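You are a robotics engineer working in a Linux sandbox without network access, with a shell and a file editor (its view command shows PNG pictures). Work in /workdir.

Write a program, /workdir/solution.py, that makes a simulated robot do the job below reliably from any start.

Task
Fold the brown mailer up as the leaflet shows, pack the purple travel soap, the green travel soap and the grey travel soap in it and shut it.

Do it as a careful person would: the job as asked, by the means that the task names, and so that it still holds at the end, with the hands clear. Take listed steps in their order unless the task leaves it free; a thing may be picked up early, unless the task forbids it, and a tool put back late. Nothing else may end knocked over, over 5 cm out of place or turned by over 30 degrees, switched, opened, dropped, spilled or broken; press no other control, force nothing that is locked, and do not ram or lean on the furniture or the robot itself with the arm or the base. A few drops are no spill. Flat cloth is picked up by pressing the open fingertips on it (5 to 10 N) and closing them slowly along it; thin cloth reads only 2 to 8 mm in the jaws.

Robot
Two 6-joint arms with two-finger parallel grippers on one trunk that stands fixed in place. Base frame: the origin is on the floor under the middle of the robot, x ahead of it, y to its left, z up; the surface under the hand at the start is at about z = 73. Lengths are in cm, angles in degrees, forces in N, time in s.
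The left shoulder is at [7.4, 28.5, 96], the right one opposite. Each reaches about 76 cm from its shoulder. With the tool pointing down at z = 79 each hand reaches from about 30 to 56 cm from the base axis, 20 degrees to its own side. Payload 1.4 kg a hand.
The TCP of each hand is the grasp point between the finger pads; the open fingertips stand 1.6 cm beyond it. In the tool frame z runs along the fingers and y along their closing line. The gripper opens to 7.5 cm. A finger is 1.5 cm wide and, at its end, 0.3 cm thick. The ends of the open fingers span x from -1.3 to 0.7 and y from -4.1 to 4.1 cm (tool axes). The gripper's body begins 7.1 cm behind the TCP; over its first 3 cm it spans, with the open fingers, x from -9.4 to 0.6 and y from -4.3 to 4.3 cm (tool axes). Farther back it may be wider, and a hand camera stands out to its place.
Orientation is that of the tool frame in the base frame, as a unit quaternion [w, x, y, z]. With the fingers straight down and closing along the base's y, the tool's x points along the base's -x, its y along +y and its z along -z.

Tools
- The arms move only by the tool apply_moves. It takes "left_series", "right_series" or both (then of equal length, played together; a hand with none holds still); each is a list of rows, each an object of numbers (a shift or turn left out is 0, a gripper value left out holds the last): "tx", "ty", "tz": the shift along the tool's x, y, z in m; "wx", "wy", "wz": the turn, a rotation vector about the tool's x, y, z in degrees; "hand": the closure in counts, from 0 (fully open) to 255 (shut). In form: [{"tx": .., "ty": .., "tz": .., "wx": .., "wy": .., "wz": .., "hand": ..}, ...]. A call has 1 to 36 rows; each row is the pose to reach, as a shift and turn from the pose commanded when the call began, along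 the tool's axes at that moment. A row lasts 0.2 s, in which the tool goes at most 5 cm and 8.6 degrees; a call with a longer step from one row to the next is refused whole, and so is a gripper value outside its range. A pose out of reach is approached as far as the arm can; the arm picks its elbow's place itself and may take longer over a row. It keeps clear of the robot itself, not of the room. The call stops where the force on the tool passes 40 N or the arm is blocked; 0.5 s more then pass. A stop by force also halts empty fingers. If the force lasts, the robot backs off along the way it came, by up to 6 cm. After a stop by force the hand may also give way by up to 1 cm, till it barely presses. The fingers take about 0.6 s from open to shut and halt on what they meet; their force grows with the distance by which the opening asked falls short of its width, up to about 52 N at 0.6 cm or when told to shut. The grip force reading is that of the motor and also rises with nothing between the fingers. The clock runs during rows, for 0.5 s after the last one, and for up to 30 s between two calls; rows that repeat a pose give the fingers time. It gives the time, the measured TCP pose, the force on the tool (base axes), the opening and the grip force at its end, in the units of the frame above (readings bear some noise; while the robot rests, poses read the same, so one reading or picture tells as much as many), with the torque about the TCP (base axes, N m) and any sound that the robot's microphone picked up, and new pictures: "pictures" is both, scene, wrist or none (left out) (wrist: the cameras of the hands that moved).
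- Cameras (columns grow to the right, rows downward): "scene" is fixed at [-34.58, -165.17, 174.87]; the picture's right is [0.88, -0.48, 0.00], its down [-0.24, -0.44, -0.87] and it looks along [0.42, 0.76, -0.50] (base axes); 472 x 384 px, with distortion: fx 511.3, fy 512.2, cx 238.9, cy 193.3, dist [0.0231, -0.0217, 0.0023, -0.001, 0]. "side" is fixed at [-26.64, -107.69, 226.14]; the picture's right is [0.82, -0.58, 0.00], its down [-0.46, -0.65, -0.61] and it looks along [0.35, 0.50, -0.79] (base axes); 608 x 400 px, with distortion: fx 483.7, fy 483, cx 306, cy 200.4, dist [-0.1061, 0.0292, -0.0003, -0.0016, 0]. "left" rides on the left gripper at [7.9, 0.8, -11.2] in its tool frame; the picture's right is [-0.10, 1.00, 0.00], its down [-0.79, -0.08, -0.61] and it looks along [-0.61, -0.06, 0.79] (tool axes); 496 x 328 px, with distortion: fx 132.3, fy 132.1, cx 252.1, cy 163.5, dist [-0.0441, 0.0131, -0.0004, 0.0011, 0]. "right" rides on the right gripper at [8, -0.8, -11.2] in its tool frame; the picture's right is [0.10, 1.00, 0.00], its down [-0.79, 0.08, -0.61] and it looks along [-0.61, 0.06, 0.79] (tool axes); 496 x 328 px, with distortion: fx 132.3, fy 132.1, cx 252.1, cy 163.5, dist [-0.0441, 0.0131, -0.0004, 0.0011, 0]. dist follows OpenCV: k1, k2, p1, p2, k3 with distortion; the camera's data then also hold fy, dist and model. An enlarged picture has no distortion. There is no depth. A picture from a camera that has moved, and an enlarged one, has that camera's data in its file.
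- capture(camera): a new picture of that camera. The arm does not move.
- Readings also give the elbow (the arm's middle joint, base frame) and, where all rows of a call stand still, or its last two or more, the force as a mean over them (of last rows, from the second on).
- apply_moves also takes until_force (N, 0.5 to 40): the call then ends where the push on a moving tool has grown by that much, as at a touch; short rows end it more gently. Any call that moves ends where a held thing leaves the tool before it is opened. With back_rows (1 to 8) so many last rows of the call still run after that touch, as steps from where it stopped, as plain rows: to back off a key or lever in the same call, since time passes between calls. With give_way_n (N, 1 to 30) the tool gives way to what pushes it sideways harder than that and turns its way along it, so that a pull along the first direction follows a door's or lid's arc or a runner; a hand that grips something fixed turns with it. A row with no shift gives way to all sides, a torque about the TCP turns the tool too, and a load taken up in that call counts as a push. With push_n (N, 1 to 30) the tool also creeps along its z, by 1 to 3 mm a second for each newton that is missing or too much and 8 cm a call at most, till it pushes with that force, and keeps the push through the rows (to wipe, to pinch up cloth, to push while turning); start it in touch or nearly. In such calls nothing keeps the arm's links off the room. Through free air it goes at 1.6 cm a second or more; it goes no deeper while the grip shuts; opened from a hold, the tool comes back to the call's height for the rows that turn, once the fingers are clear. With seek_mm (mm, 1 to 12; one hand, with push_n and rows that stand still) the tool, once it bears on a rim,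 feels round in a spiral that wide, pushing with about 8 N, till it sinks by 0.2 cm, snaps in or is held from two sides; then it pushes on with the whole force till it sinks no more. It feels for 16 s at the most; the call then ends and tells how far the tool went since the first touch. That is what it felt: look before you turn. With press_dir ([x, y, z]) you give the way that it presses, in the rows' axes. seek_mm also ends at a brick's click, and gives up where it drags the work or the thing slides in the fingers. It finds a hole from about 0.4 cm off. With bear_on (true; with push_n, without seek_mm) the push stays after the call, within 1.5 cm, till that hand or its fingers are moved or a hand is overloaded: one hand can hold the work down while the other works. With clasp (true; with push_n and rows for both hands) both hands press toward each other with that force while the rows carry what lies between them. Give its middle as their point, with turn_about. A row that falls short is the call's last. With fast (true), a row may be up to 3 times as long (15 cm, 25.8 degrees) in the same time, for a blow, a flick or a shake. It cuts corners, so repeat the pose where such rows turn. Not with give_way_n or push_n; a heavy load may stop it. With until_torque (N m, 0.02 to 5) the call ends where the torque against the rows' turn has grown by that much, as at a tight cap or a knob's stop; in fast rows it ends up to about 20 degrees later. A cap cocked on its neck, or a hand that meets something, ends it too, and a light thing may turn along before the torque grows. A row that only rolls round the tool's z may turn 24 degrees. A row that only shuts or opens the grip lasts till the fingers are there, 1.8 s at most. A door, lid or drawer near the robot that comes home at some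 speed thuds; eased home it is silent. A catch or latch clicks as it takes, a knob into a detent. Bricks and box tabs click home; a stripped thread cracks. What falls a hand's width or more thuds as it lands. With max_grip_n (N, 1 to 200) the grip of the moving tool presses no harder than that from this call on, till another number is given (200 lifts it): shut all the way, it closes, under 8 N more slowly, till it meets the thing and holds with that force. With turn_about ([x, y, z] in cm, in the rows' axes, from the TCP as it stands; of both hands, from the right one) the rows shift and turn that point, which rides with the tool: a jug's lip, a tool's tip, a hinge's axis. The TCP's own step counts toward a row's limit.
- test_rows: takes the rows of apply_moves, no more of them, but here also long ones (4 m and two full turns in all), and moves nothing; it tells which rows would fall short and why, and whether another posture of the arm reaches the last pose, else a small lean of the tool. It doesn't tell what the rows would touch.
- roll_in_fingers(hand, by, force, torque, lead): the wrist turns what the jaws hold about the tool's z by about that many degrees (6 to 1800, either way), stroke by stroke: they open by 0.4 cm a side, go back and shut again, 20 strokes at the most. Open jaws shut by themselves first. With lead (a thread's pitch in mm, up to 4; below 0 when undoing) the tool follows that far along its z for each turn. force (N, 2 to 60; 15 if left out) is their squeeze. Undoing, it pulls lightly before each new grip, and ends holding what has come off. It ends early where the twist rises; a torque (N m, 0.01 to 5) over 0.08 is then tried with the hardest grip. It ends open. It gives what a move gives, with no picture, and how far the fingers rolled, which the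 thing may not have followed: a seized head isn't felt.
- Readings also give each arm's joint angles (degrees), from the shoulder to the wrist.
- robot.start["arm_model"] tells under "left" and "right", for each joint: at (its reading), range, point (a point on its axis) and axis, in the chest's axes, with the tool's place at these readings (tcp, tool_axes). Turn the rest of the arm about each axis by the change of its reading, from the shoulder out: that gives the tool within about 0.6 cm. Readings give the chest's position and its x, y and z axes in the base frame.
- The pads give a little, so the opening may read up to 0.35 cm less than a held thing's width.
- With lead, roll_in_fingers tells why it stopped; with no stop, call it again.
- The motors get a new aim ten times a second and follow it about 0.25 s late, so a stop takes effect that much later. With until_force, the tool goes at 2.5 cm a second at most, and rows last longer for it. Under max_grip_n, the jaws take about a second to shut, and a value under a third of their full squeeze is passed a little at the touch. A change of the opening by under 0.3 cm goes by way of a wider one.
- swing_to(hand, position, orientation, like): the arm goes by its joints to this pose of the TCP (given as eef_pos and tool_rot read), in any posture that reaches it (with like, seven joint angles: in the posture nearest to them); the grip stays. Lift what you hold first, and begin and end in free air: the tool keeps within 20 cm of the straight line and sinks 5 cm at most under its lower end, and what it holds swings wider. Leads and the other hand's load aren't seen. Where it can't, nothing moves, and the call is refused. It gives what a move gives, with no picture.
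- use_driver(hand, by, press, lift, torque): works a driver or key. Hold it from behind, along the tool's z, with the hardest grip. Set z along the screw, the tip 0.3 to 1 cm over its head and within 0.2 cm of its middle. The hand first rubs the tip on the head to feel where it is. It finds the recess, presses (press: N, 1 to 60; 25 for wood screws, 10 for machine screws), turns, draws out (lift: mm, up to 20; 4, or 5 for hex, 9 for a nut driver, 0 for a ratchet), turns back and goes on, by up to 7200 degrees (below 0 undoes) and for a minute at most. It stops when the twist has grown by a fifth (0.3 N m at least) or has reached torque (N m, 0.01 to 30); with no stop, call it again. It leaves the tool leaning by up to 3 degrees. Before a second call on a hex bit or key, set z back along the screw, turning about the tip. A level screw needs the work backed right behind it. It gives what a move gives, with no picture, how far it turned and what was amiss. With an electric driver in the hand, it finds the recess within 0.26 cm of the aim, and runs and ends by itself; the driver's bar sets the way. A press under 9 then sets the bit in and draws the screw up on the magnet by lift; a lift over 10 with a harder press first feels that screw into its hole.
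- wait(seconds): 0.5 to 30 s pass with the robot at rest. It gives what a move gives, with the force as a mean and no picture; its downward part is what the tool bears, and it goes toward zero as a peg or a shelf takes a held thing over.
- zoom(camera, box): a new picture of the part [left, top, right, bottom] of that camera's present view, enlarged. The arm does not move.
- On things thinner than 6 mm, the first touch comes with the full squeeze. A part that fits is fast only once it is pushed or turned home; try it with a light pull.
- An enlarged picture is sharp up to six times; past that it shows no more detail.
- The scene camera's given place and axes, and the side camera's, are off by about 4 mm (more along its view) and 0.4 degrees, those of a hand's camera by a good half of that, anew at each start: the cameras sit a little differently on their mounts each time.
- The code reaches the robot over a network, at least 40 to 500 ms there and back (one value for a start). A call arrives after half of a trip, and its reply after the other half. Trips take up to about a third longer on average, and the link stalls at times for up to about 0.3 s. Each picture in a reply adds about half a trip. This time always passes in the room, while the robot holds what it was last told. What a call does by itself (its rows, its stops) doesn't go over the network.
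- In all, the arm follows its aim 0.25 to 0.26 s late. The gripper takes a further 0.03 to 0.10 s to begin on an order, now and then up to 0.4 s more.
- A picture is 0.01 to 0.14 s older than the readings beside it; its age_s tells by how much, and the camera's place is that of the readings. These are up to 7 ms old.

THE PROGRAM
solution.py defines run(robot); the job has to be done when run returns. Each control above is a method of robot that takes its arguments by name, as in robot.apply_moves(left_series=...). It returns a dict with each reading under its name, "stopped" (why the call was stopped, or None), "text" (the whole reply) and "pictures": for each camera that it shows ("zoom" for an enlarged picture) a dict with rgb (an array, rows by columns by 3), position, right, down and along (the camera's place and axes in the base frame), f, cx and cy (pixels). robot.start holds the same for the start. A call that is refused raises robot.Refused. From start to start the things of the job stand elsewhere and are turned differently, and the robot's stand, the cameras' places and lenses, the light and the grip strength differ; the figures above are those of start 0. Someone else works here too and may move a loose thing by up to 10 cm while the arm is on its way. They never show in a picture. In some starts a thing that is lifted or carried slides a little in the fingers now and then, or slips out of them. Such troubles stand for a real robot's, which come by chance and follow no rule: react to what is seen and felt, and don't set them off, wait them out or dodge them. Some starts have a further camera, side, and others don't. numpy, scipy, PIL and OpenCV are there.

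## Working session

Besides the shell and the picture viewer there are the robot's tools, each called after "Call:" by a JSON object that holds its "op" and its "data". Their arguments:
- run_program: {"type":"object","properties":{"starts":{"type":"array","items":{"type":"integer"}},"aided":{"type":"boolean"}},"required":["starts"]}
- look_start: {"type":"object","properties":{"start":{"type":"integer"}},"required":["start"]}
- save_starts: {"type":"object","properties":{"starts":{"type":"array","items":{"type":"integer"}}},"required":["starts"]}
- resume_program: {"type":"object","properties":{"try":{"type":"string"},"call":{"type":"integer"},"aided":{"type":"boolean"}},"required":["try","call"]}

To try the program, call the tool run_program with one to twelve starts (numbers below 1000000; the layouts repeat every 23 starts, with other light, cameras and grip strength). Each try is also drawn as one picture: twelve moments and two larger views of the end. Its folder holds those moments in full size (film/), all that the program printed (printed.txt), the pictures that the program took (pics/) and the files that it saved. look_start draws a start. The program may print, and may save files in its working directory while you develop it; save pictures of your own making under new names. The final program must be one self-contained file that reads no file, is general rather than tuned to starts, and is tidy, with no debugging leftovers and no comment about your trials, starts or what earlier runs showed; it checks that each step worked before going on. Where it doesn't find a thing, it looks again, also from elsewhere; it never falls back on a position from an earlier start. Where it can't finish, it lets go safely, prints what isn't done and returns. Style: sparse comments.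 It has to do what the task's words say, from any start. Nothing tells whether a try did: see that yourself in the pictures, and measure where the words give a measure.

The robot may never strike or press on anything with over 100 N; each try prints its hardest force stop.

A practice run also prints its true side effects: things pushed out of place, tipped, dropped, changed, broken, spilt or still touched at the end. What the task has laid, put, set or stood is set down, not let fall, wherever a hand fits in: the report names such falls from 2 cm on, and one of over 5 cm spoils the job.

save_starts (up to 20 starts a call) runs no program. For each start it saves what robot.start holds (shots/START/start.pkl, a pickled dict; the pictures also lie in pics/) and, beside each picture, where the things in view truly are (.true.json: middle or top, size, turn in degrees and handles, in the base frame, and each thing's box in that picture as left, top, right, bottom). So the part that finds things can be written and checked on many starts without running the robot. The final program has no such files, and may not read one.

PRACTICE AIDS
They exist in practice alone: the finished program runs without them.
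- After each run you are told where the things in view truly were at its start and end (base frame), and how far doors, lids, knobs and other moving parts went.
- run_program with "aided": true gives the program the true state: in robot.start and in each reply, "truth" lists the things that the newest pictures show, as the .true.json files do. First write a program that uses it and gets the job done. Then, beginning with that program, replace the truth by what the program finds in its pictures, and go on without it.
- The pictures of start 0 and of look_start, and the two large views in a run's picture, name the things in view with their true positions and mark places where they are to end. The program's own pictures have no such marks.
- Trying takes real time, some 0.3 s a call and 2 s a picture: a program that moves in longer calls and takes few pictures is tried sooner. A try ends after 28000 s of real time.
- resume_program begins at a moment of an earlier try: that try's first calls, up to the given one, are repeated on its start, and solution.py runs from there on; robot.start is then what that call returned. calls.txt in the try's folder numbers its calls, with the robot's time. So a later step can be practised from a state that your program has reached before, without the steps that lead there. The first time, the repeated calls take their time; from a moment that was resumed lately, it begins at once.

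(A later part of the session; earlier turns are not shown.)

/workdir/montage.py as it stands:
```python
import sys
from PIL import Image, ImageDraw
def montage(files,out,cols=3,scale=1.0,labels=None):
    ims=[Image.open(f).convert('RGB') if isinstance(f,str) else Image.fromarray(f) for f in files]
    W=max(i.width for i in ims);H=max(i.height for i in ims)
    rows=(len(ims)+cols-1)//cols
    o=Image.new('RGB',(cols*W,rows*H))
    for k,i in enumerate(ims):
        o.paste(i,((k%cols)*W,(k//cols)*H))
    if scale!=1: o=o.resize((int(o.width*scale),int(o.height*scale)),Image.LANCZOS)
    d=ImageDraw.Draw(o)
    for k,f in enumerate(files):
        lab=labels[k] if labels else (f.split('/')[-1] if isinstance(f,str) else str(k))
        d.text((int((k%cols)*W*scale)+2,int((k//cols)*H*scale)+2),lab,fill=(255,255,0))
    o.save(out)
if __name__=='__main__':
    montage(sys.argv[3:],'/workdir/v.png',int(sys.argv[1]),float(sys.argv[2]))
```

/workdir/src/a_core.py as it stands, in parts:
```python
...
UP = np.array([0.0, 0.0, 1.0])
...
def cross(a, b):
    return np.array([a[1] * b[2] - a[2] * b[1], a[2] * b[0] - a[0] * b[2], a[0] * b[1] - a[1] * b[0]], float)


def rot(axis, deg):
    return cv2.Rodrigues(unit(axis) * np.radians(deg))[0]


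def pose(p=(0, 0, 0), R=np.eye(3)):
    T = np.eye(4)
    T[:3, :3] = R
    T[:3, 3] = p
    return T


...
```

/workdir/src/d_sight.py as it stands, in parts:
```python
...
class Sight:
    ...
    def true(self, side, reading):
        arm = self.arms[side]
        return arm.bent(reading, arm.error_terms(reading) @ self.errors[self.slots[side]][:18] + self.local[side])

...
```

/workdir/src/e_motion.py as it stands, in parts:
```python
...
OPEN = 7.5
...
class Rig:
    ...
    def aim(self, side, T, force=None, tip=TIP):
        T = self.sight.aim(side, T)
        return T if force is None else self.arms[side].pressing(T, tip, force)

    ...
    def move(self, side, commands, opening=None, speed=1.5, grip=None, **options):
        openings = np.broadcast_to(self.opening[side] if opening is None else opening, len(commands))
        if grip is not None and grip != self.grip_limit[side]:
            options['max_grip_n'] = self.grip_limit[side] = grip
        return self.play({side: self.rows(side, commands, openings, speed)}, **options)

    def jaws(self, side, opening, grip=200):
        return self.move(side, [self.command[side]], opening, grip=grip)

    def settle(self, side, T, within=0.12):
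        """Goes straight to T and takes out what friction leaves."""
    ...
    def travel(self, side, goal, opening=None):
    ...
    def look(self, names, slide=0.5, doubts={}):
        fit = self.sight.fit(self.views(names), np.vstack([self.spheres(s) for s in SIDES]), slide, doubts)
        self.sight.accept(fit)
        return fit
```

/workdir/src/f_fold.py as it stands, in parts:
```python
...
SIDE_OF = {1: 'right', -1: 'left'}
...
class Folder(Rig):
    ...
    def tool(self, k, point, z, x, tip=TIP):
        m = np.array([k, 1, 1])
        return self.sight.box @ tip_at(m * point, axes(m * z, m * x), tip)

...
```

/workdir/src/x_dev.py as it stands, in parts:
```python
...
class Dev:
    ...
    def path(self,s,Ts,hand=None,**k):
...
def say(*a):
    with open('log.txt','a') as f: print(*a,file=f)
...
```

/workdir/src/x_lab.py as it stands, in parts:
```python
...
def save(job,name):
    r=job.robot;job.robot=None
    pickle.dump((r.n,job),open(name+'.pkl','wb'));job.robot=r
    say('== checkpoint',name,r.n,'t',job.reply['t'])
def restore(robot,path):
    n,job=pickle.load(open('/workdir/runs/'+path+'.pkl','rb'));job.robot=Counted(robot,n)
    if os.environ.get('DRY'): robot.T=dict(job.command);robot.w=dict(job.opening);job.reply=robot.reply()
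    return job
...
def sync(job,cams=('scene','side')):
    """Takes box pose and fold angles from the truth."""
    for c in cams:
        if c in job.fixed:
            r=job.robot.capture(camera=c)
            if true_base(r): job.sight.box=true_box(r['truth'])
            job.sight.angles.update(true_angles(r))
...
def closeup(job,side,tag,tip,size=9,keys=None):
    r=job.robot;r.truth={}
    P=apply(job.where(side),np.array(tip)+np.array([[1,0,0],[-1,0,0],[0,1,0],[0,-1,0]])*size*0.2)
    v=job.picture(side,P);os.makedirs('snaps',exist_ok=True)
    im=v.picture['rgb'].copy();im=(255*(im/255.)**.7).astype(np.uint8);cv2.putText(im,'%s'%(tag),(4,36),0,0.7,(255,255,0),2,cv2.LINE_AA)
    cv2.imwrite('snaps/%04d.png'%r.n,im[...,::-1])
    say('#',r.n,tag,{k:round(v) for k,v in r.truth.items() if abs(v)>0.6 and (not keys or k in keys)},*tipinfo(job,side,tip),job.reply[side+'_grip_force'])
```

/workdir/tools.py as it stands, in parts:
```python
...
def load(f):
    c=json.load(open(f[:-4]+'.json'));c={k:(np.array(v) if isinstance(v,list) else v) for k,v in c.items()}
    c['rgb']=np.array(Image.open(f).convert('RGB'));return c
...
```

```bash
cd /workdir; cat src/f_fold.py src/x_lab.py src/x_dev.py src/c_vis0.py solution.py dry.py show.sh design.py
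```

```text
from e_motion import *

SIDE_OF = {1: 'right', -1: 'left'}
LETTER = {1: 'R', -1: 'L'}


def heading(T):
    return np.degrees(np.arctan2(T[1, 0], T[0, 0]))


def wrap(degrees):
    return (degrees + 180) % 360 - 180


def on_table(x, y, yaw):
    return pose([x, y, TABLE], rot(UP, yaw))


def on_wall(k, angle, x, r, off):
    """A point of the front (k = -1) or back wall: r from its crease, off outside its middle plane."""
    c, s = np.cos(np.radians(angle)), np.sin(np.radians(angle))
    return np.array([x, k * (5.4 + r * c + off * s), CARD / 2 + r * s - off * c])


def slant(azimuth, dip):
    a, d = np.radians([azimuth, dip])
    return np.array([np.cos(a) * np.cos(d), np.sin(a) * np.cos(d), -np.sin(d)])


class Folder(Rig):
    """The single folds. Poses are written for the box's right side; k = -1 mirrors them."""

    def tool(self, k, point, z, x, tip=TIP):
        m = np.array([k, 1, 1])
        return self.sight.box @ tip_at(m * point, axes(m * z, m * x), tip)

    def push(self, k, force):
        return self.sight.box[:3, :3] @ (np.array([k, 1, 1]) * force)

    def park(self, side):
        k = 1 if side == 'left' else -1
        self.travel(side, pose([33, 31 * k, 93], axes([0.35, -0.35 * k, -1], [-1, 0.5 * k, 0])))

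    def drag(self, goal, force=6.0):
        """One stroke with a fingertip of each hand on the card."""
        box = self.sight.box
        angle = wrap(heading(goal) - heading(box))
        spots, R = {}, {}
        for side, k in zip(SIDES, (1, -1)):
            spots[side] = apply(inv(box), box[:3, 3] + rot(UP, -angle / 2) @ [0, 11.5 * k, 0.25])
            R[side] = axes([0.45, -0.6 * k, -1], [-1, 0, 0])
            self.travel(side, tip_at(apply(box, spots[side]) + 2.5 * UP, R[side]), 0)

        def play(stages):
            self.play({s: [(self.aim(s, tip_at(p, R[s]), f), 0) for p, f in stages(s)] for s in SIDES})

        def tips():
            return {s: apply(self.where(s), TIP) * [1, 1, 0] + (TABLE + 0.25) * UP for s in SIDES}

        play(lambda s: [(apply(box, spots[s]) + h * UP, -f * force * UP) for h, f in ((1.2, 0), (0, 0), (0, 0.5), (0, 1))])
        spots = {s: apply(inv(box), p) for s, p in tips().items()}
        count = 2 + int(max(gap(box, goal)[0], abs(angle) / 5) / 1.0)
        play(lambda s: [(apply(blend(box, goal, u), spots[s]), -force * UP) for u in np.linspace(0, 1, count)])
        lead = {s: np.zeros(3) for s in SIDES}
        for _ in range(4):
            miss = {s: apply(goal, spots[s]) - p for s, p in tips().items()}
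            self.note('miss', [m.round(2) for m in miss.values()])
            if max(map(np.linalg.norm, miss.values())) < 0.4:
                break
            play(lambda s: [(apply(goal, spots[s]) + lead[s] + u * miss[s], -force * UP) for u in (0.33, 0.67, 1)])
            lead = {s: lead[s] + miss[s] for s in SIDES}
        now = tips()
        play(lambda s: [(apply(goal, spots[s]) + lead[s] + u * (now[s] - apply(goal, spots[s]) - lead[s]), -force * UP)
                        for u in (0.3, 0.6, 1)] + [(now[s] + h * UP, -f * force * UP) for h, f in ((0, 0.5), (0, 0), (1.5, 0), (4, 0))])
        self.sight.box = goal

    def carry(self, side, grasp, goal):
        self.travel(side, pose(6 * UP) @ grasp, OPEN)
        self.move(side, [self.aim(side, grasp)])
        self.jaws(side, 0, grip=15)
        self.move(side, [self.aim(side, pose(5 * UP) @ T) for T in (grasp, goal)] + [self.aim(side, goal)], speed=3)
        self.jaws(side, OPEN)
        self.move(side, [self.aim(side, pose(6 * UP) @ goal)])

    def pry(self, k, inner, out, camera, lean, roll, squeeze=4, force=12):
        """One fingertip pins the card at inner; the other grips the edge beyond it and lifts it by friction."""
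        side = SIDE_OF[k]
        hand = k * np.sign(cross(UP, camera) @ out)

        def jaws_at(height, angle, width):
            R = rot(cross(out, UP), angle)
            tip = np.array([0.55, hand * (width / 2 + 0.1), 1.5])
            return self.tool(k, [*inner, height], R @ (-UP - lean * np.array(camera)), R @ camera, tip), tip

        def pressed(angle, width, force):
            T, tip = jaws_at(CARD, angle, width)
            return self.aim(side, T, -force * UP, tip)

        self.travel(side, jaws_at(4, -3, OPEN)[0], OPEN)
        self.look([side], 0.3)
        self.settle(side, jaws_at(1.3, -3, OPEN)[0])
        self.move(side, [pose(-1.1 * UP) @ self.command[side], pressed(-3.5, OPEN, force)], speed=0.7)
        self.mark('down', side, jaws_at(0, 0, OPEN)[1])
        self.jaws(side, 0, grip=squeeze)
        width = self.width(side)
        self.mark('shut', side, jaws_at(0, 0, width)[1])
        self.move(side, [pressed(a, width, force - 2) for a in np.linspace(-3, roll, 9)], speed=1.3)
        self.mark('rolled', side, jaws_at(0, 0, width)[1])
        self.move(side, [pressed(roll, OPEN, 1)], OPEN, speed=0.8, grip=200)
        self.move(side, [self.aim(side, jaws_at(2.5, roll - 8, OPEN)[0]), self.aim(side, jaws_at(7, 15, OPEN)[0])])
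        self.mark('up')

    def hold(self, k, spot, z, x, force):
        side = SIDE_OF[k]
        T = self.tool(k, [*spot, CARD], z, x)
        self.travel(side, pose(-4 * T[:3, 2]) @ T, 0)
        self.move(side, [self.aim(side, pose(UP) @ T), self.aim(side, pose(-0.2 * UP) @ T), self.aim(side, T, -force * UP)], speed=0.9)
        self.held = side, T

    def unhold(self):
        side, T = self.held
        self.move(side, [self.aim(side, T), self.aim(side, pose(UP - 5 * T[:3, 2]) @ T)], speed=1.2)

    def tip_in_box(self, side, tip=TIP):
        return apply(inv(self.sight.box) @ self.where(side), tip)

    def raise_wall(self, k, peak):
        """Slides the right fingertips under the bent ear and the wall, and presses the wall over to the peak angle."""
        stops = [0, 20, 50, 90, 120, 150]
        azimuths = [175, 170, 175, 190, 200, 205] if k > 0 else [175, 175, 165, 145, 135, 135]

        def rod(angle, point, force=0.0):
            z = slant(np.interp(angle, stops, azimuths), np.interp(angle, stops, [28, 30, 35, 38, 46, 52]))
            normal = on_wall(k, angle, 0, 0, 0) - on_wall(k, angle, 0, 0, 1)
            return self.aim('right', self.tool(1, point, z, [0, -1, 0]), self.push(1, force * normal))

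        def arc(angle):
            x, off = np.interp(angle, [15, 40, 70], [8, 7, 6.5]), np.interp(angle, [15, 50], [0.9, 0.6])
            return rod(angle, on_wall(k, angle, x, 5.3, off), np.interp(angle, [15, 60, 150], [1, 2, 4]))

        def reached():
            _, y, z = self.tip_in_box('right') * [1, k, 1] - [0, 5.4, CARD / 2]
            return np.degrees(np.arctan2(z, y) + np.arcsin(0.6 / np.hypot(y, z)))

        self.travel('right', self.tool(1, [17, k * 9.5, 3], slant(175, 35), [0, -1, 0]), 0)
        self.look(['right'], 0.3)
        self.move('right', [rod(0, [16.5, k * 10, 0.3])], speed=1)
        self.mark('touch', 'right')
        self.move('right', [rod(0, [13, k * 10.3, 0.2]), rod(0, [9, k * 10.6, 0.3], 0)], speed=0.7)
        self.mark('under', 'right')
        self.move('right', [arc(20), arc(30), arc(40)], speed=0.7)
        self.mark('40', 'right')
        self.move('right', [arc(a) for a in range(50, 91, 10)], speed=1)
        self.mark('90', 'right')
        self.move('right', [arc(a) for a in range(100, 121, 10)], speed=1)
        self.mark('120', 'right')
        asked = peak - 10
        self.move('right', [arc(a) for a in np.linspace(125, asked, 4)], speed=1)
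        for _ in range(5):
            self.note('reached', reached())
            if reached() > peak - 1.5:
                break
            asked += 0.9 * (peak - reached())
            self.move('right', [arc(asked)], speed=0.7)
        self.mark('peak', 'right')
        self.wait(12)
        self.mark('held', 'right')
        self.move('right', [arc(a) for a in np.linspace(asked, 100, 7)] + [rod(a, on_wall(k, a, 8, 5.3, 0.8)) for a in (85, 72)], speed=1.2)
        self.move('right', [rod(72, on_wall(k, 72, 17, 8, 0.8))])
        self.mark('free')

    def mark(self, *a):
        pass

    def note(self, *a):
        pass
import pickle,json,os
from e_motion import *
from x_dev import say,true_angles,true_base,SHORT
from c_vis0 import true_box
class Counted:
    def __init__(s,robot,n=0): s.r=robot;s.n=n;s.start=robot.start;s.Refused=robot.Refused;s.truth={};s.loud=True
    def __getattr__(s,k):
        f=getattr(s.r,k)
        def g(**kw):
            s.n+=1;r=f(**kw)
            extra=[l for l in r['text'].split('\n') if l and not l.startswith(('t:','stops so far','left_','right_','chest','left joints allow','right joints allow'))]
            if k!='zoom' and k!='capture' and (extra or r['stopped']): say('   !',s.n,k,r['stopped'],extra)
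            s.last=r
            if r.get('truth'): s.truth.update(true_angles(r));s.things=r['truth']
            return r
        return g
def save(job,name):
    r=job.robot;job.robot=None
    pickle.dump((r.n,job),open(name+'.pkl','wb'));job.robot=r
    say('== checkpoint',name,r.n,'t',job.reply['t'])
def restore(robot,path):
    n,job=pickle.load(open('/workdir/runs/'+path+'.pkl','rb'));job.robot=Counted(robot,n)
    if os.environ.get('DRY'): robot.T=dict(job.command);robot.w=dict(job.opening);job.reply=robot.reply()
    return job
def yaw_of(B): return np.degrees(np.arctan2(B[1,0],B[0,0]))
def snap(job,tag,cam='scene',at=(0,3,4),size=50,keys=None):
    r=job.robot;r.truth={}
    P=apply(job.sight.box,np.array(at)+np.array([[1,0,0],[-1,0,0],[0,1,0],[0,-1,0],[0,0,.6],[0,0,-.3]])*size*0.4)
    v=job.picture(cam,P)
    if v is not None:
        os.makedirs('snaps',exist_ok=True)
        im=v.picture['rgb'].copy();cv2.putText(im,'%d %s'%(r.n,tag),(4,16),0,0.55,(255,255,0),1,cv2.LINE_AA)
        cv2.imwrite('snaps/%04d.png'%r.n,im[...,::-1])
    b=true_base(r.last)
    say('#',r.n,tag,b and (b[0][:2],b[0][2],b[1],b[2]),{k:round(v) for k,v in r.truth.items() if abs(v)>0.6 and (not keys or k in keys)})
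def tipinfo(job,side,tip=TIP):
    B=job.sight.box
    return 'tip',apply(inv(B)@job.where(side),tip).round(2),'F',(B[:3,:3].T@job.arms[side].exerted(job.command[side],job.reading(side),tip)).round(1),'w',job.width(side)
def sync(job,cams=('scene','side')):
    """Takes box pose and fold angles from the truth."""
    for c in cams:
        if c in job.fixed:
            r=job.robot.capture(camera=c)
            if true_base(r): job.sight.box=true_box(r['truth'])
            job.sight.angles.update(true_angles(r))
from f_fold import *
CAM=dict(cam='scene',at=(0,3,4),size=50)
def _mark(job,tag,side=None,tip=TIP):
    snap(job,tag,**CAM)
    if side: say('     ',*tipinfo(job,side,tip))
Folder.mark=_mark
Folder.note=lambda j,*a: say('     ',*a)

def closeup(job,side,tag,tip,size=9,keys=None):
    r=job.robot;r.truth={}
    P=apply(job.where(side),np.array(tip)+np.array([[1,0,0],[-1,0,0],[0,1,0],[0,-1,0]])*size*0.2)
    v=job.picture(side,P);os.makedirs('snaps',exist_ok=True)
    im=v.picture['rgb'].copy();im=(255*(im/255.)**.7).astype(np.uint8);cv2.putText(im,'%s'%(tag),(4,36),0,0.7,(255,255,0),2,cv2.LINE_AA)
    cv2.imwrite('snaps/%04d.png'%r.n,im[...,::-1])
    say('#',r.n,tag,{k:round(v) for k,v in r.truth.items() if abs(v)>0.6 and (not keys or k in keys)},*tipinfo(job,side,tip),job.reply[side+'_grip_force'])
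from a_core import *
def rows(C,Ts,hand=None):
    out=[]
    for T in Ts:
        D=inv(C)@T; w=rotvec(D[:3,:3]); t=D[:3,3]/100
        r=dict(tx=t[0],ty=t[1],tz=t[2],wx=w[0],wy=w[1],wz=w[2])
        if hand is not None: r['hand']=hand
        out.append({k:float(v) for k,v in r.items()})
    return out
def project(cam,P):
    d=np.asarray(P,float)-cam['position']
    x=d@cam['right']/(d@cam['along']);y=d@cam['down']/(d@cam['along'])
    k1,k2,p1,p2,k3=cam.get('dist',np.zeros(5));r2=x*x+y*y;g=1+k1*r2+k2*r2*r2+k3*r2**3
    return np.stack([cam['cx']+cam['f']*(x*g+2*p1*x*y+p2*(r2+2*x*x)),cam['cy']+cam.get('fy',cam['f'])*(y*g+p1*(r2+2*y*y)+2*p2*x*y)],-1)
class Dev:
    def __init__(s,robot,cams=None):
        s.robot=robot; s.C={k:read_pose(robot.start,k) for k in SIDES}; s.last=robot.start
        s.cams=cams or robot.start['pictures']
    def go(self,s,T,hand=None,v=3,w=7,**k):
        C=self.C
        d,a=gap(C[s],T); n=int(max(d/v,a/w))+1
        return self.path(s,[blend(C[s],T,(i+1)/n) for i in range(n)],hand,**k)
    def path(self,s,Ts,hand=None,**k):
        C=self.C;T=Ts[-1]
        r=self.robot.apply_moves(**{s+'_series':rows(C[s],Ts,hand)},**k)
        C[s]=T;self.last=r
        import pickle
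        with open('moves.pkl','ab') as f: pickle.dump((s,T,{k:v for k,v in r.items() if k!='pictures'}),f)
        M=read_pose(r,s)
        if 'now the measured' in r['text'] or 'out of reach' in r['text']: C[s]=M
        extra=[l for l in r['text'].split('\n') if not l.startswith(('t:','left_','right_','chest','left joints allow','right joints allow'))]
        say(s,T[:3,3].round(2),'err',(M[:3,3]-T[:3,3]).round(2),rotvec(M[:3,:3]@T[:3,:3].T).round(1),r[s+'_ft_force'],r[s+'_gripper_width'],r['stopped'],r['t'],extra)
        return r
    def look(s,cam,P,size):
        c=s.cams[cam];uv=project(c,P);h,w=c['rgb'].shape[:2] if 'rgb' in c else c['shape']
        a=size*c['f']/np.linalg.norm(P-c['position'])/2;b=a*h/w
        u=np.clip(uv[0],a,w-a);v=np.clip(uv[1],b,h-b)
        return s.robot.zoom(camera=cam,box=[int(round(x)) for x in (u-a,v-b,u+a,v+b)])
np.set_printoptions(suppress=True,linewidth=200)
def say(*a):
    with open('log.txt','a') as f: print(*a,file=f)
SHORT={'front wall':'front','back wall':'back','lid':'lid','tuck flap':'tuck'}
for _s,_k in (('left','L'),('right','R')):
    SHORT.update({_s+' outer wall':'outer'+_k,_s+' wall top':'top'+_k,_s+' inner wall':'inner'+_k,_s+' front ear':'ear_f'+_k,_s+' back ear':'ear_b'+_k,_s+' lid wing':'wing'+_k})
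def true_angles(r):
    return {SHORT[t['name'][13:]]:t['now'] for t in r.get('truth',[]) if 'now' in t}
def true_base(r):
    m=[t for t in r.get('truth',[]) if t['name']=='brown mailer']
    return m and (m[0]['centre'],m[0]['yaw'],m[0]['tilt'])
from b_model import *
from x_dev import project
from scipy.ndimage import map_coordinates, gaussian_filter
def flat_outline(step=0.6):
    P=[];N=[]
    for name,(_,_,_,poly) in PANELS.items():
        for a,b in zip(poly,np.roll(poly,-1,0)):
            L=np.linalg.norm(b-a);n=np.array([(b-a)[1],-(b-a)[0]])/L
            k=max(1,int(L/step))
            for s in (np.arange(k)+.5)/k:
                p=a+s*(b-a)
                if not any(inside(q[3],p+n*d,0.1) for q in PANELS.values() for d in (0.4,0.8)):
                    P.append([*p,0.2]);N.append([*n,0])
    return np.array(P),np.array(N)
OP,ON=flat_outline()
def cam_pose(c): 
    R=np.column_stack([c['right'],c['down'],c['along']]);u,_,v=np.linalg.svd(R)
    return pose(c['position'],u@v)
def with_pose(c,T):
    d=dict(c);d['position']=T[:3,3];d['right'],d['down'],d['along']=T[:3,:3].T;return d
def delta(x): return pose(x[:3],Rot.from_rotvec(x[3:6],degrees=True).as_matrix())
def fit_cam(c,B,debug=False):
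    im=gaussian_filter(c['rgb'].astype(float),(0.8,0.8,0));S=im.sum(2)+15
    ch=(im[...,0]-im[...,1])/S
    T0=cam_pose(c);x=np.zeros(6);P=apply(B,OP);Q=apply(B,OP+0.1*ON)
    h,w=ch.shape
    for rad in (30,20,12,6,4,3):
        cc=with_pose(c,T0@delta(x));uv=project(cc,P);
        t=project(cc,apply(B,OP+0.1*np.cross(ON,UP)))-uv;n=np.column_stack([t[:,1],-t[:,0]]);n/=np.linalg.norm(n,axis=1)[:,None]
        n*=np.sign(np.sum(n*(project(cc,Q)-uv),1))[:,None]
        s=np.arange(-rad-3,rad+3.1,0.5)
        pts=uv[:,None]+s[None,:,None]*n[:,None]
        v=map_coordinates(ch,[pts[...,1],pts[...,0]],order=1,cval=np.nan)
        g=v[:,:-4]-v[:,4:];g=np.nan_to_num(g);sc=s[2:-2]
        lo=np.nan_to_num(v[:,12:]);hi=np.nan_to_num(v[:,:-12])
        g=g[:,4:-4];sc=sc[4:-4]
        g=np.where((hi>0.05)&(lo<-0.012),g,0)
        k=g.argmax(1);ok=(g.max(1)>0.02)&((P-cc['position'])@cc['along']>2)
        if ok.sum()<20: return None,ok.sum(),9
        wg=np.clip(g-0.5*g.max(1)[:,None],0,None)*(abs(sc[None]-sc[k][:,None])<2.6)
        off=(wg*sc).sum(1)/(wg.sum(1)+1e-9)
        tgt=uv+off[:,None]*n
        f=lambda x:np.r_[np.sum((project(with_pose(c,T0@delta(x)),P[ok])-tgt[ok])*n[ok],1),x[:3]*0.3,x[3:]*0.1]
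        r=least_squares(f,x,loss='soft_l1' if rad>10 else 'cauchy',f_scale=max(rad/6,0.6));x=r.x
    res=r.fun[:-6]
    if debug:
        return T0@delta(x),ok,res,tgt,n
    return T0@delta(x),ok.sum(),np.median(abs(res))
def true_box(things):
    A=[];Bp=[]
    m=[t for t in things if t['name']=='brown mailer'][0]
    B=pose([*m['centre'][:2],73.0],rot(UP,m['yaw']))
    ref={'front wall':(0,-9.04),'back wall':(0,9.04),'lid':(0,17.93),'':(0,0)}
    for s,k in (('left',-1),('right',1)):
        ref.update({s+' outer wall':(k*14.0,0),s+' wall top':(k*17.98,0),s+' inner wall':(k*21.9,0),s+' front ear':(k*12.4,-8.91),s+' back ear':(k*12.4,8.91)})
    for t in things:
        n=t['name'][13:]
        if t['name'].startswith('brown mailer') and n in ref and abs(t.get('now',0))<2 and t['centre'][2]<73.3: A.append([*ref[n],0]);Bp.append(t['centre'][:2])
    if len(A)<3: return B
    f=lambda x:(apply(pose([x[0],x[1],73],rot(UP,x[2])),A)[:,:2]-Bp).ravel()
    x=least_squares(f,[*m['centre'][:2],m['yaw']]).x
    return pose([x[0],x[1],73],rot(UP,x[2]))
import sys
sys.path.insert(0,'/workdir/src')
from x_lab import *
def pry(self,k,inner,out,camera,lean,roll,squeeze=4,force=12):
        side = SIDE_OF[k]
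        hand = k * np.sign(cross(UP, camera) @ out)
        def jaws_at(height, angle, width):
            R = rot(cross(out, UP), angle)
            tip = np.array([0.55, hand * (width / 2 + 0.1), 1.5])
            return self.tool(k, [*inner, height], R @ (-UP - lean * np.array(camera)), R @ camera, tip), tip
        def pressed(angle, width, force):
            T, tip = jaws_at(CARD, angle, width)
            return self.aim(side, T, -force * UP, tip)
        def cu(tag): closeup(self,side,tag,[0.55,-hand*self.width(side)/2,1.5],keys=('front','back','ear_bR'))
        self.travel(side, jaws_at(4, -3, OPEN)[0], OPEN)
        self.look([side], 0.3)
        self.settle(side, jaws_at(1.3, -3, OPEN)[0])
        self.move(side, [pose(-1.1 * UP) @ self.command[side], pressed(-3.5, OPEN, force)], speed=0.7)
        cu('down')
        self.jaws(side, 0, grip=squeeze)
        width = self.width(side)
        cu('shut')
        for a in (4,12,24,40):
            self.move(side, [pressed(a, width, force - 2)], speed=1.3);cu(a)
        self.move(side, [pressed(a, OPEN, 1)], OPEN, speed=0.8, grip=200)
        self.move(side, [self.aim(side, jaws_at(2.5, a - 8, OPEN)[0]), self.aim(side, jaws_at(7, 15, OPEN)[0])])
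def run(robot):
    j=restore(robot,'031_start14/dragged');S=j.sight
    pry(j,1,(11.8,5.1),[0,1,0],[1,0,0],0.0,50,5,14);sync(j)
    pry(j,1,(7,-5.25),[0,-1,0],[1,0,0],0.9,50,5,14);sync(j)
    pry(j,1,(7,-5.25),[0,-1,0],[1,0,0],0.7,50,8,16);sync(j)
"""Dry run of solution.py on an ideal kinematic robot without pictures."""
import sys,os,pickle,json,runpy,time
sys.path.insert(0,'/workdir/src')
from a_core import *
class Mock:
    class Refused(Exception): pass
    def __init__(s,n):
        s.start=pickle.load(open(f'/workdir/shots/{n}/start.pkl','rb'))
        s.start['truth']=json.load(open(f'/workdir/shots/{n}/pics/000_scene.true.json'))['things']
        s.T={k:read_pose(s.start,k) for k in SIDES};s.w={k:7.5 for k in SIDES};s.t=0;s.A={k:Arm(s.start,k) for k in SIDES}
    def reply(s):
        r=dict(stopped=None,text='',t=round(s.t,1),pictures={})
        for k in SIDES:
            x,y,z,w=Rot.from_matrix(s.T[k][:3,:3]).as_quat()
            r.update({k+'_eef_pos':s.T[k][:3,3].copy(),k+'_tool_rot':[w,x,y,z],k+'_gripper_width':s.w[k],k+'_ft_force':[0,0,0],k+'_grip_force':0})
        return r
    def apply_moves(s,**kw):
        txt=''
        for k in SIDES:
            rows=kw.get(k+'_series')
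            if not rows: continue
            assert len(rows)<=36;T0=last=s.T[k];low=99
            for r in rows:
                T=T0@pose(100*np.array([r['tx'],r['ty'],r['tz']]),Rot.from_rotvec([r['wx'],r['wy'],r['wz']],degrees=True).as_matrix())
                d,a=gap(last,T);assert d<=5 and a<=8.6,(d,a);last=T
                q,m,_=s.A[k].solve(T)
                if m<low: low,ql=m,q
            if low<3: txt+='MARGIN %s %.1f %s'%(k,low,ql.round())
            s.T[k]=T;s.w[k]=round(7.5*(1-r['hand']/255),2);n=len(rows)
        s.t+=.5+.2*n;r=s.reply();r['text']=txt;return r
    def wait(s,seconds): s.t+=seconds;return s.reply()
    def capture(s,camera): return dict(stopped=None,text='',pictures={camera:s.start['pictures'][camera]})
    def zoom(s,camera,box):
        p=dict(s.start['pictures'][camera]);p['rgb']=p['rgb']*0
        if camera in SIDES:
            D=s.T[camera]@inv(read_pose(s.start,camera));p['position']=apply(D,p['position'])
            for k in ('right','down','along'): p[k]=D[:3,:3]@p[k]
        return dict(stopped=None,text='',pictures={'zoom':p})
if __name__=='__main__':
    os.system('rm -rf /tmp/dry;mkdir -p /tmp/dry');os.chdir('/tmp/dry');os.environ['DRY']='1'
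    m=Mock(int(sys.argv[1]));import x_lab;x_lab.MOCK=m;t=time.time()
    try: runpy.run_path('/workdir/solution.py')['run'](m)
    finally: os.system("grep -v '^#' log.txt | grep -E '!|==' | cut -c1-200 | tail -30");print('robot time',round(m.t),'cpu',round(time.time()-t))
#!/bin/bash
d=$(ls -d /workdir/runs/*/ | sort | tail -1); echo $d; cat $d/log.txt | cut -c1-${C:-240} | tail -${N:-40}; tail -${P:-12} $d/printed.txt
rm -f /workdir/v.png; python3 /workdir/montage.py ${1:-4} ${2:-0.8} $(ls $d/snaps/*.png | tail -${M:-12} | head -${H:-99})
from tools import *
from c_shape import *
import itertools
st=pickle.load(open('/workdir/shots/14/start.pkl','rb'));A={s:Arm(st,s) for s in SIDES}
SHELF=(np.array([-10,-40,80.5]),np.array([15.5,40,86.5]))
def BOX(x0,y0=0,yaw=0): return pose([x0,y0,73],rot(UP,yaw-90))
def at(p,R,tp=(0.15,0,1.5)): return pose(p,R)@pose(-np.array(tp))
def ev(side,B,T,w,ang={},skip=(),other=None,tipz=-0.5):
    S,m=arm_spheres(A[side],B@T,w);n=len(hand_spheres(round(float(w),1)))
    far=np.r_[hand_spheres(round(float(w),1))[:,2]<tipz,np.ones(len(S)-n,bool)]
    o=dict(joint=m/5,table=(S[far,2]-S[far,3]).min()-73,shelf=block_distance(S[:-3],*SHELF).min())
    F=panel_frames({**FLAT,**ang})
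    for k in PANELS:
        if F[k][2,2]>0.99 and abs(F[k][2,3])<0.5: continue
        if k+'!' in skip: continue
        d=panel_distance(S,B@F[k],PANELS[k][3]);o[k]=d[far].min() if k in skip else d.min()
    if other is not None: o['other']=mutual_distance(S,other)+1
    return o
def worst(os_):
    o={}
    for x in os_:
        for k,v in x.items(): o[k]=min(o.get(k,99),v)
    return o
def fmt(o,lim=2.5): return ' '.join('%s %.1f'%(k,v) for k,v in sorted(o.items(),key=lambda t:t[1]) if v<lim or k=='joint')
def zdir(az,inc): return np.array([np.cos(np.radians(az))*np.cos(np.radians(inc)),np.sin(np.radians(az))*np.cos(np.radians(inc)),-np.sin(np.radians(inc))])
```

View /workdir/start0/pics/000_side.png

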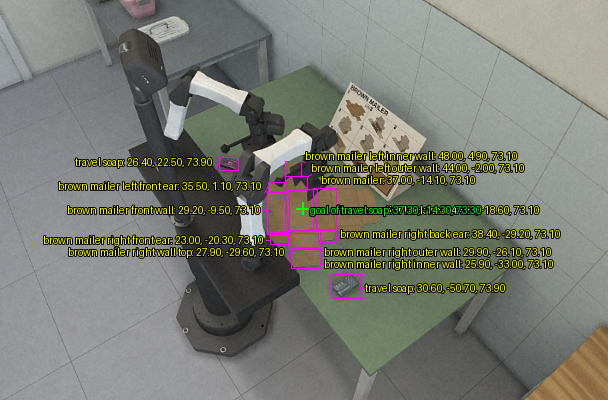

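```bash
cd /workdir; ls runs; ls runs/034*; cat runs/034*/log.txt | cut -c1-220; cat tools.py lay.py; python3 - <<'E'
import json
t=json.load(open('shots/14/pics/000_scene.true.json'))
for k in t['things']: print({a:b for a,b in k.items() if a!='box'})
E
```

```text
003_start0
004_start0
005_start15
005_start22
006_start11
006_start9
007_start14
008_start14
009_start14
010_start14
011_start14
012_start14
013_start14
014_start14
015_start14
016_start14
017_start14
018_start14
019_start14
020_start14
021_start14
022_start14
023_start14
024_start14
025_start0
026_start0
027_start14
028_start14
029_start14
030_start14
031_start14
032_start14
033_start14
034_start14
calls.txt
film
film.png
log.txt
pics
printed.txt
snaps
solution.py
# 73 down {} tip [11.68 12.93 -0.1 ] F [  0.1   3.6 -12.8] w 7.44 0.0
# 75 shut {} tip [11.73 12.76 -0.09] F [  0.1   3.3 -12.6] w 7.01 5.7
# 77 4 {'ear_bR': 1, 'back': 7} tip [11.59 12.55  0.85] F [  0.3   2.9 -10.3] w 6.98 4.6
# 79 12 {'ear_bR': 1} tip [11.7  11.71  1.59] F [ 0.3  2.5 -9.7] w 6.19 0.1
# 81 24 {'ear_bR': 1} tip [11.69  9.8   2.  ] F [ 0.4  2.  -9. ] w 4.27 0.1
# 83 40 {'ear_bR': 1} tip [11.74  6.32  0.52] F [ 0.8 -0.7 -6.1] w 0.0 0.9
# 93 down {'ear_bR': 1} tip [  7.37 -12.96  -0.33] F [ 1.6 -4.4 -9.2] w 7.49 0.0
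# 95 shut {'ear_bR': 1} tip [  7.25 -12.84  -0.16] F [  1.4  -3.6 -10.4] w 6.24 3.7
# 97 4 {'ear_bR': 1} tip [  7.18 -11.64   0.65] F [ 1.3 -2.3 -8.8] w 5.16 0.1
# 99 12 {'ear_bR': 1} tip [ 7.31 -9.85  0.82] F [ 1.3 -2.2 -7.6] w 3.0 0.1
# 101 24 {'ear_bR': 1} tip [ 7.82 -8.69  0.57] F [ 0.5 -1.3 -7. ] w 0.58 0.1
# 103 40 {'ear_bR': 1} tip [ 7.91 -8.05  0.39] F [ 0.8  0.2 -4.7] w 0.0 10.5
# 113 down {'ear_bR': 1} tip [  7.36 -13.03  -0.27] F [  0.9  -4.8 -11.1] w 7.49 0.0
# 115 shut {'ear_bR': 1} tip [  7.36 -12.82  -0.27] F [  0.8  -4.8 -11.2] w 7.15 10.2
# 117 4 {'front': 7, 'ear_bR': 1} tip [  7.35 -12.75   0.64] F [ 1.2 -3.7 -8.1] w 7.15 9.4
# 119 12 {'front': 16, 'ear_bR': 1} tip [  7.31 -12.5    1.66] F [ 0.5 -3.1 -9. ] w 7.13 8.6
# 121 24 {'front': 27, 'ear_bR': 1} tip [  7.28 -11.86   3.06] F [ 0.2 -2.6 -9.5] w 7.08 6.7
# 123 40 {'front': 43, 'ear_bR': 1} tip [  7.23 -10.67   4.72] F [ -0.4  -1.4 -10.6] w 6.82 9.3
import sys,json,glob,pickle;sys.path.insert(0,'/workdir/src')
from x_dev import *
from PIL import Image
from montage import montage
def load(f):
    c=json.load(open(f[:-4]+'.json'));c={k:(np.array(v) if isinstance(v,list) else v) for k,v in c.items()}
    c['rgb']=np.array(Image.open(f).convert('RGB'));return c
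def rectify(c,B,x0,x1,y0,y1,ppc,z=0.15):
    X,Y=np.meshgrid(np.arange(x0,x1,1/ppc),np.arange(y1,y0,-1/ppc))
    uv=project(c,apply(B,np.stack([X,Y,0*X+z],-1))).astype(np.float32)
    return cv2.remap(c['rgb'],uv[...,0],uv[...,1],cv2.INTER_CUBIC)
def overlay(view):
    im=view.picture['rgb'].copy();e,off,clear=view.found
    for uv,st,o,c,f in zip(e['uv'],e['step'],off,clear,e['free']):
        col=(0,255,0) if c and abs(o)<0.15 else (255,255,0) if c else (255,0,0) if f else (0,128,255)
        cv2.circle(im,tuple(np.round(uv*4).astype(int).tolist()),4,col,-1,cv2.LINE_AA,2)
    return im
from tools import *
from c_vis0 import *
import os
ims=[];labs=[]
for s in range(23):
    best=None
    for t in (s,s+23):
        for cam in ('scene','side','left','right'):
            f=f'shots/{t}/pics/000_{cam}.png'
            if not os.path.exists(f): continue
            c=load(f);c['f']=c.get('f',c.get('fx'))
            X,Y=np.meshgrid(np.arange(-70,70,.4),np.arange(105,-5,-.4))
            P=np.stack([Y,-X,0*X+73],-1)
            uv=project(c,P).astype(np.float32);uv[(P-c['position'])@c['along']<3]=-5
            im=cv2.remap(c['rgb'],uv[...,0],uv[...,1],cv2.INTER_LINEAR)
            g=(im[...,1].astype(int)-im[...,0]>8)&(im[...,1].astype(int)-im[...,2]>8)
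            sc=g.sum()*(1 if cam in('scene','side') else .5)*(1+.5*abs(c['along'][2]))
            if best is None or sc>best[0]: best=(sc,im,t,cam)
    im=best[1].copy();B=true_box(json.load(open(glob.glob(f'shots/{s}/pics/000_scene.true.json')[0]))['things'])
    px=lambda P:np.round(np.c_[(-P[:,1]+70)/.4,(105-P[:,0])/.4]).astype(np.int32)
    for n,(_,_,_,poly) in PANELS.items(): cv2.polylines(im,[px(apply(B,np.c_[poly,0*poly[:,0]]))],True,(255,255,0),1)
    for b in ((6,30),(6,-30),(40,0)): cv2.circle(im,tuple(px(np.array([b]))[0].tolist()),3,(255,0,0),-1)
    ims.append(im);labs.append('%d %s %.0f %.0f yaw %.0f'%(s,best[3],B[0,3],B[1,3],np.degrees(np.arctan2(B[1,0],B[0,0]))))
montage(ims,'v.png',5,1,labs)
{'name': 'brown mailer', 'centre': [46.9, -2.9, 73.1], 'size': [20.6, 10.8, 0.3], 'yaw': -85.0, 'tilt': 0, 'foot_top_z': [73.0, 73.3]}
{'name': 'travel soap', 'centre': [42.4, 25.9, 73.9], 'size': [9.1, 5.0, 1.8], 'yaw': 11.0, 'tilt': 0, 'foot_top_z': [73.0, 74.8]}
{'name': 'brown mailer inside', 'top': [47.3, -2.8, 73.3], 'size': [16.2, 8.1], 'yaw': -85.0}
{'name': 'travel soap', 'centre': [54.5, 37.3, 73.9], 'size': [9.1, 5.0, 1.8], 'yaw': 102.0, 'tilt': 0, 'foot_top_z': [73.0, 74.8]}
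{'name': 'travel soap', 'centre': [49.8, -45.8, 73.9], 'size': [9.1, 5.0, 1.8], 'yaw': -98.0, 'tilt': 0, 'foot_top_z': [73.0, 74.8]}
{'name': 'brown mailer left front ear', 'centre': [36.9, 8.7, 73.1], 'handles': [[37.1, 10.5, 73.1]], 'moves': 'turns', 'axis': [1.0, 0.09, 0.0], 'pivot': [36.9, 6.3, 73.1], 'now': -0.0, 'shut_open': [90.0, 0.0]}
{'name': 'brown mailer left wall top', 'centre': [45.2, 15.0, 73.1], 'moves': 'turns', 'axis': [1.0, 0.09, 0.0], 'pivot': [45.3, 14.7, 73.1], 'now': 0.0, 'shut_open': [90.0, 0.0]}
{'name': 'brown mailer left inner wall', 'centre': [44.9, 19.0, 73.1], 'handles': [[44.6, 21.8, 73.1]], 'moves': 'turns', 'axis': [1.0, 0.09, 0.0], 'pivot': [45.2, 15.4, 73.1], 'now': 0.0, 'shut_open': [90.0, 0.0]}
{'name': 'brown mailer left outer wall', 'centre': [45.6, 11.1, 73.1], 'moves': 'turns', 'axis': [1.0, 0.09, 0.0], 'pivot': [45.9, 7.4, 73.1], 'now': -0.0, 'shut_open': [90.0, 0.0]}
{'name': 'brown mailer front wall', 'centre': [37.9, -3.7, 73.1], 'moves': 'turns', 'axis': [-0.09, 1.0, 0.0], 'pivot': [41.5, -3.4, 73.1], 'now': -0.0, 'shut_open': [90.0, 0.0]}
{'name': 'brown mailer right front ear', 'centre': [39.1, -16.0, 73.1], 'handles': [[39.6, -17.8, 73.1]], 'moves': 'turns', 'axis': [-1.0, -0.09, 0.0], 'pivot': [38.7, -13.6, 73.1], 'now': -0.0, 'shut_open': [90.0, 0.0]}
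{'name': 'brown mailer left back ear', 'centre': [54.6, 10.3, 73.1], 'handles': [[54.1, 12.0, 73.1]], 'moves': 'turns', 'axis': [1.0, 0.09, 0.0], 'pivot': [55.0, 7.9, 73.1], 'now': 0.0, 'shut_open': [90.0, 0.0]}
{'name': 'brown mailer right outer wall', 'centre': [48.1, -16.8, 73.1], 'moves': 'turns', 'axis': [-1.0, -0.09, 0.0], 'pivot': [47.8, -13.2, 73.1], 'now': -0.0, 'shut_open': [90.0, 0.0]}
{'name': 'brown mailer right wall top', 'centre': [48.5, -20.8, 73.1], 'moves': 'turns', 'axis': [-1.0, -0.09, 0.0], 'pivot': [48.4, -20.4, 73.1], 'now': 0.0, 'shut_open': [90.0, 0.0]}
{'name': 'brown mailer right inner wall', 'centre': [48.8, -24.7, 73.1], 'handles': [[49.1, -27.5, 73.1]], 'moves': 'turns', 'axis': [-1.0, -0.09, 0.0], 'pivot': [48.5, -21.1, 73.1], 'now': 0.0, 'shut_open': [90.0, 0.0]}
{'name': 'brown mailer back wall', 'centre': [55.9, -2.0, 73.1], 'moves': 'turns', 'axis': [0.09, -1.0, 0.0], 'pivot': [52.2, -2.4, 73.1], 'now': -0.0, 'shut_open': [90.0, 0.0]}
```

```bash
cd /workdir; cat > solution.py <<'E'
import sys
sys.path.insert(0,'/workdir/src')
from x_lab import *
def pry(self,k,inner,out,camera,lean,roll,squeeze=4,force=12):
        side = SIDE_OF[k]
        hand = k * np.sign(cross(UP, camera) @ out)
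        def jaws_at(height, angle, width):
            R = rot(cross(out, UP), angle)
            tip = np.array([0.55, hand * (width / 2 + 0.1), 1.5])
            return self.tool(k, [*inner, height], R @ (-UP - lean * np.array(camera)), R @ camera, tip), tip
        def pressed(angle, width, force):
            T, tip = jaws_at(CARD, angle, width)
            return self.aim(side, T, -force * UP, tip)
        def cu(tag): closeup(self,side,tag,[0.55,-hand*self.width(side)/2,1.5],keys=('front','back','ear_bR','lid'))
        self.travel(side, jaws_at(4, -3, OPEN)[0], OPEN)
        self.look([side], 0.3)
        self.settle(side, jaws_at(1.3, -3, OPEN)[0])
        self.move(side, [pose(-1.1 * UP) @ self.command[side], pressed(-3.5, OPEN, force)], speed=0.7)
        cu('down')
        self.jaws(side, 0, grip=squeeze)
        width = self.width(side)
        cu('shut')
        for a in (4,16,32,roll):
            self.move(side, [pressed(a, width, force - 2)], speed=1.3);cu(a)
            if self.width(side)<5.5: break
        ok=self.width(side)>5.5
        self.move(side, [pressed(a, OPEN, 1)], OPEN, speed=0.8, grip=200)
        self.move(side, [self.aim(side, jaws_at(2.5, a - 8, OPEN)[0]), self.aim(side, jaws_at(7, 15, OPEN)[0])])
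        return ok
def run(robot):
    j=restore(robot,'031_start14/dragged');S=j.sight
    for lean,sq,f in ((0.3,9,16),(0.0,12,18),(0.6,12,18)):
        ok=pry(j,1,(11.8,5.1),[0,1,0],[1,0,0],lean,48,sq,f);sync(j);say(S.angles['back'],S.angles['lid'])
        if ok: break
    save(j,'back_pried')
E
python3 dry.py 14
```

```text
== checkpoint back_pried 106 t 40.6
robot time 41 cpu 1
```

Call:
{"op": "resume_program", "data": {"try": "031_start14", "call": 66, "aided": true}}

```text
start 14: the program ran to its end; ended at 146 s after 37 calls; force stops 0; side effects: none; picture: runs/035_start14/film.png
truly, at the start (base frame, cm): brown mailer middle [46.9, -2.9, 73.1], turned -85.0 degrees; travel soap middle [42.4, 25.9, 73.9], turned 11.0 degrees; brown mailer inside top [47.3, -2.8, 73.3], turned -85.0 degrees; travel soap middle [54.5, 37.3, 73.9], turned 102.0 degrees; travel soap middle [49.8, -45.8, 73.9], turned -98.0 degrees; brown mailer left front ear middle [36.9, 8.7, 73.1], turned to -0.0 degrees (shut 90.0, open 0.0); brown mailer left wall top middle [45.2, 15.0, 73.1], turned to 0.0 degrees (shut 90.0, open 0.0); brown mailer left inner wall middle [44.9, 19.0, 73.1], turned to 0.0 degrees (shut 90.0, open 0.0); brown mailer left outer wall middle [45.6, 11.1, 73.1], turned to -0.0 degrees (shut 90.0, open 0.0); brown mailer front wall middle [37.9, -3.7, 73.1], turned to -0.0 degrees (shut 90.0, open 0.0); brown mailer right front ear middle [39.1, -16.0, 73.1], turned to -0.0 degrees (shut 90.0, open 0.0); brown mailer left back ear middle [54.6, 10.3, 73.1], turned to 0.0 degrees (shut 90.0, open 0.0); brown mailer right outer wall middle [48.1, -16.8, 73.1], turned to -0.0 degrees (shut 90.0, open 0.0); brown mailer right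 wall top middle [48.5, -20.8, 73.1], turned to 0.0 degrees (shut 90.0, open 0.0); brown mailer right inner wall middle [48.8, -24.7, 73.1], turned to 0.0 degrees (shut 90.0, open 0.0); brown mailer back wall middle [55.9, -2.0, 73.1], turned to -0.0 degrees (shut 90.0, open 0.0)
truly, at the end (base frame, cm): brown mailer middle [41.6, -0.2, 74.9], turned -87.0 degrees; travel soap middle [42.0, 46.9, 73.9], turned 11.0 degrees; brown mailer inside top [42.0, -0.2, 74.9], turned -87.0 degrees; travel soap middle [54.5, 37.3, 73.9], turned 102.0 degrees; travel soap middle [49.8, -45.8, 73.9], turned -98.0 degrees; brown mailer right back ear middle [50.9, -12.1, 73.2], turned to 0.7 degrees (shut 90.0, open 0.0); brown mailer right outer wall middle [42.4, -14.2, 74.9], turned to 0.0 degrees (shut 90.0, open 0.0); brown mailer right wall top middle [42.6, -18.2, 74.9], turned to 0.5 degrees (shut 90.0, open 0.0); brown mailer right lid wing middle [59.8, -11.1, 73.2], turned to 0.0 degrees (shut 90.0, open 0.0); brown mailer back wall middle [50.3, 0.3, 73.2], turned to 18.6 degrees (shut 90.0, open 0.0); brown mailer right inner wall middle [42.8, -22.1, 75.0], turned to 0.1 degrees (shut 90.0, open 0.0); brown mailer right front ear middle [33.8, -13.1, 77.8], turned to 0.1 degrees (shut 90.0, open 0.0); brown mailer lid middle [59.2, 0.8, 73.2], turned to 0.2 degrees (shut 90.0, open 0.0); brown mailer front wall middle [33.0, -0.7, 77.8], turned to 0.1 degrees (shut 90.0, open 0.0); brown mailer left inner wall middle [40.3, 21.6, 74.9], turned to -0.1 degrees (shut 90.0, open 0.0); brown mailer tuck flap middle [67.7, 1.3, 73.2], turned to -0.2 degrees (shut 90.0, open 0.0)
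truly, parts that move: brown mailer left front ear turns from 90 (shut) to 0 (open) degrees: -0 at the start, -0 to -0 on the way, -0 at the end; brown mailer left wall top turns from 90 (shut) to 0 (open) degrees: 0 at the start, 0 to 0.2 on the way, 0.2 at the end; brown mailer left inner wall turns from 90 (shut) to 0 (open) degrees: 0 at the start, -0.1 to 0 on the way, -0.1 at the end; brown mailer left outer wall turns from 90 (shut) to 0 (open) degrees: -0 at the start, -0 to -0 on the way, -0 at the end; brown mailer front wall turns from 90 (shut) to 0 (open) degrees: -0 at the start, -0 to 0.1 on the way, 0.1 at the end; brown mailer right front ear turns from 90 (shut) to 0 (open) degrees: -0 at the start, -0 to 0.1 on the way, 0.1 at the end; brown mailer left back ear turns from 90 (shut) to 0 (open) degrees: 0 at the start, 0 to 0 on the way, 0 at the end; brown mailer right outer wall turns from 90 (shut) to 0 (open) degrees: -0 at the start, -0 to 0.2 on the way, 0 at the end
```

```bash
cd /workdir; M=18 ./show.sh 6 0.5
```

```text
/workdir/runs/035_start14/
# 75 down {} tip [12.01 12.76 -0.21] F [ -0.1   3.9 -15.1] w 7.44 0.1
# 77 shut {} tip [12.07 12.64 -0.18] F [ -0.3   3.8 -15.4] w 6.72 6.3
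# 79 4 {} tip [12.2   8.89  0.27] F [ -0.1   2.9 -13.9] w 2.38 0.2
0.0 -0.0
# 89 down {} tip [11.71 12.72 -0.17] F [  0.2   4.6 -16.3] w 7.44 0.0
# 91 shut {} tip [11.71 12.67 -0.16] F [  0.1   4.4 -16.2] w 6.84 9.2
# 93 4 {'back': 8} tip [11.57 12.48  0.77] F [  0.3   3.5 -13.4] w 6.82 8.9
# 95 16 {'ear_bR': 4, 'back': 18} tip [11.62 12.04  2.15] F [  0.3   2.7 -12.2] w 6.79 7.4
# 97 32 {'ear_bR': 4, 'back': 34} tip [11.67 11.09  3.86] F [  0.1   1.3 -11.7] w 6.62 7.4
# 99 48 {'ear_bR': 4, 'back': 49} tip [11.77  9.74  5.19] F [ -0.2  -0.9 -10.6] w 6.6 13.6
18.6 0.2
== checkpoint back_pried 103 t 146.0
```

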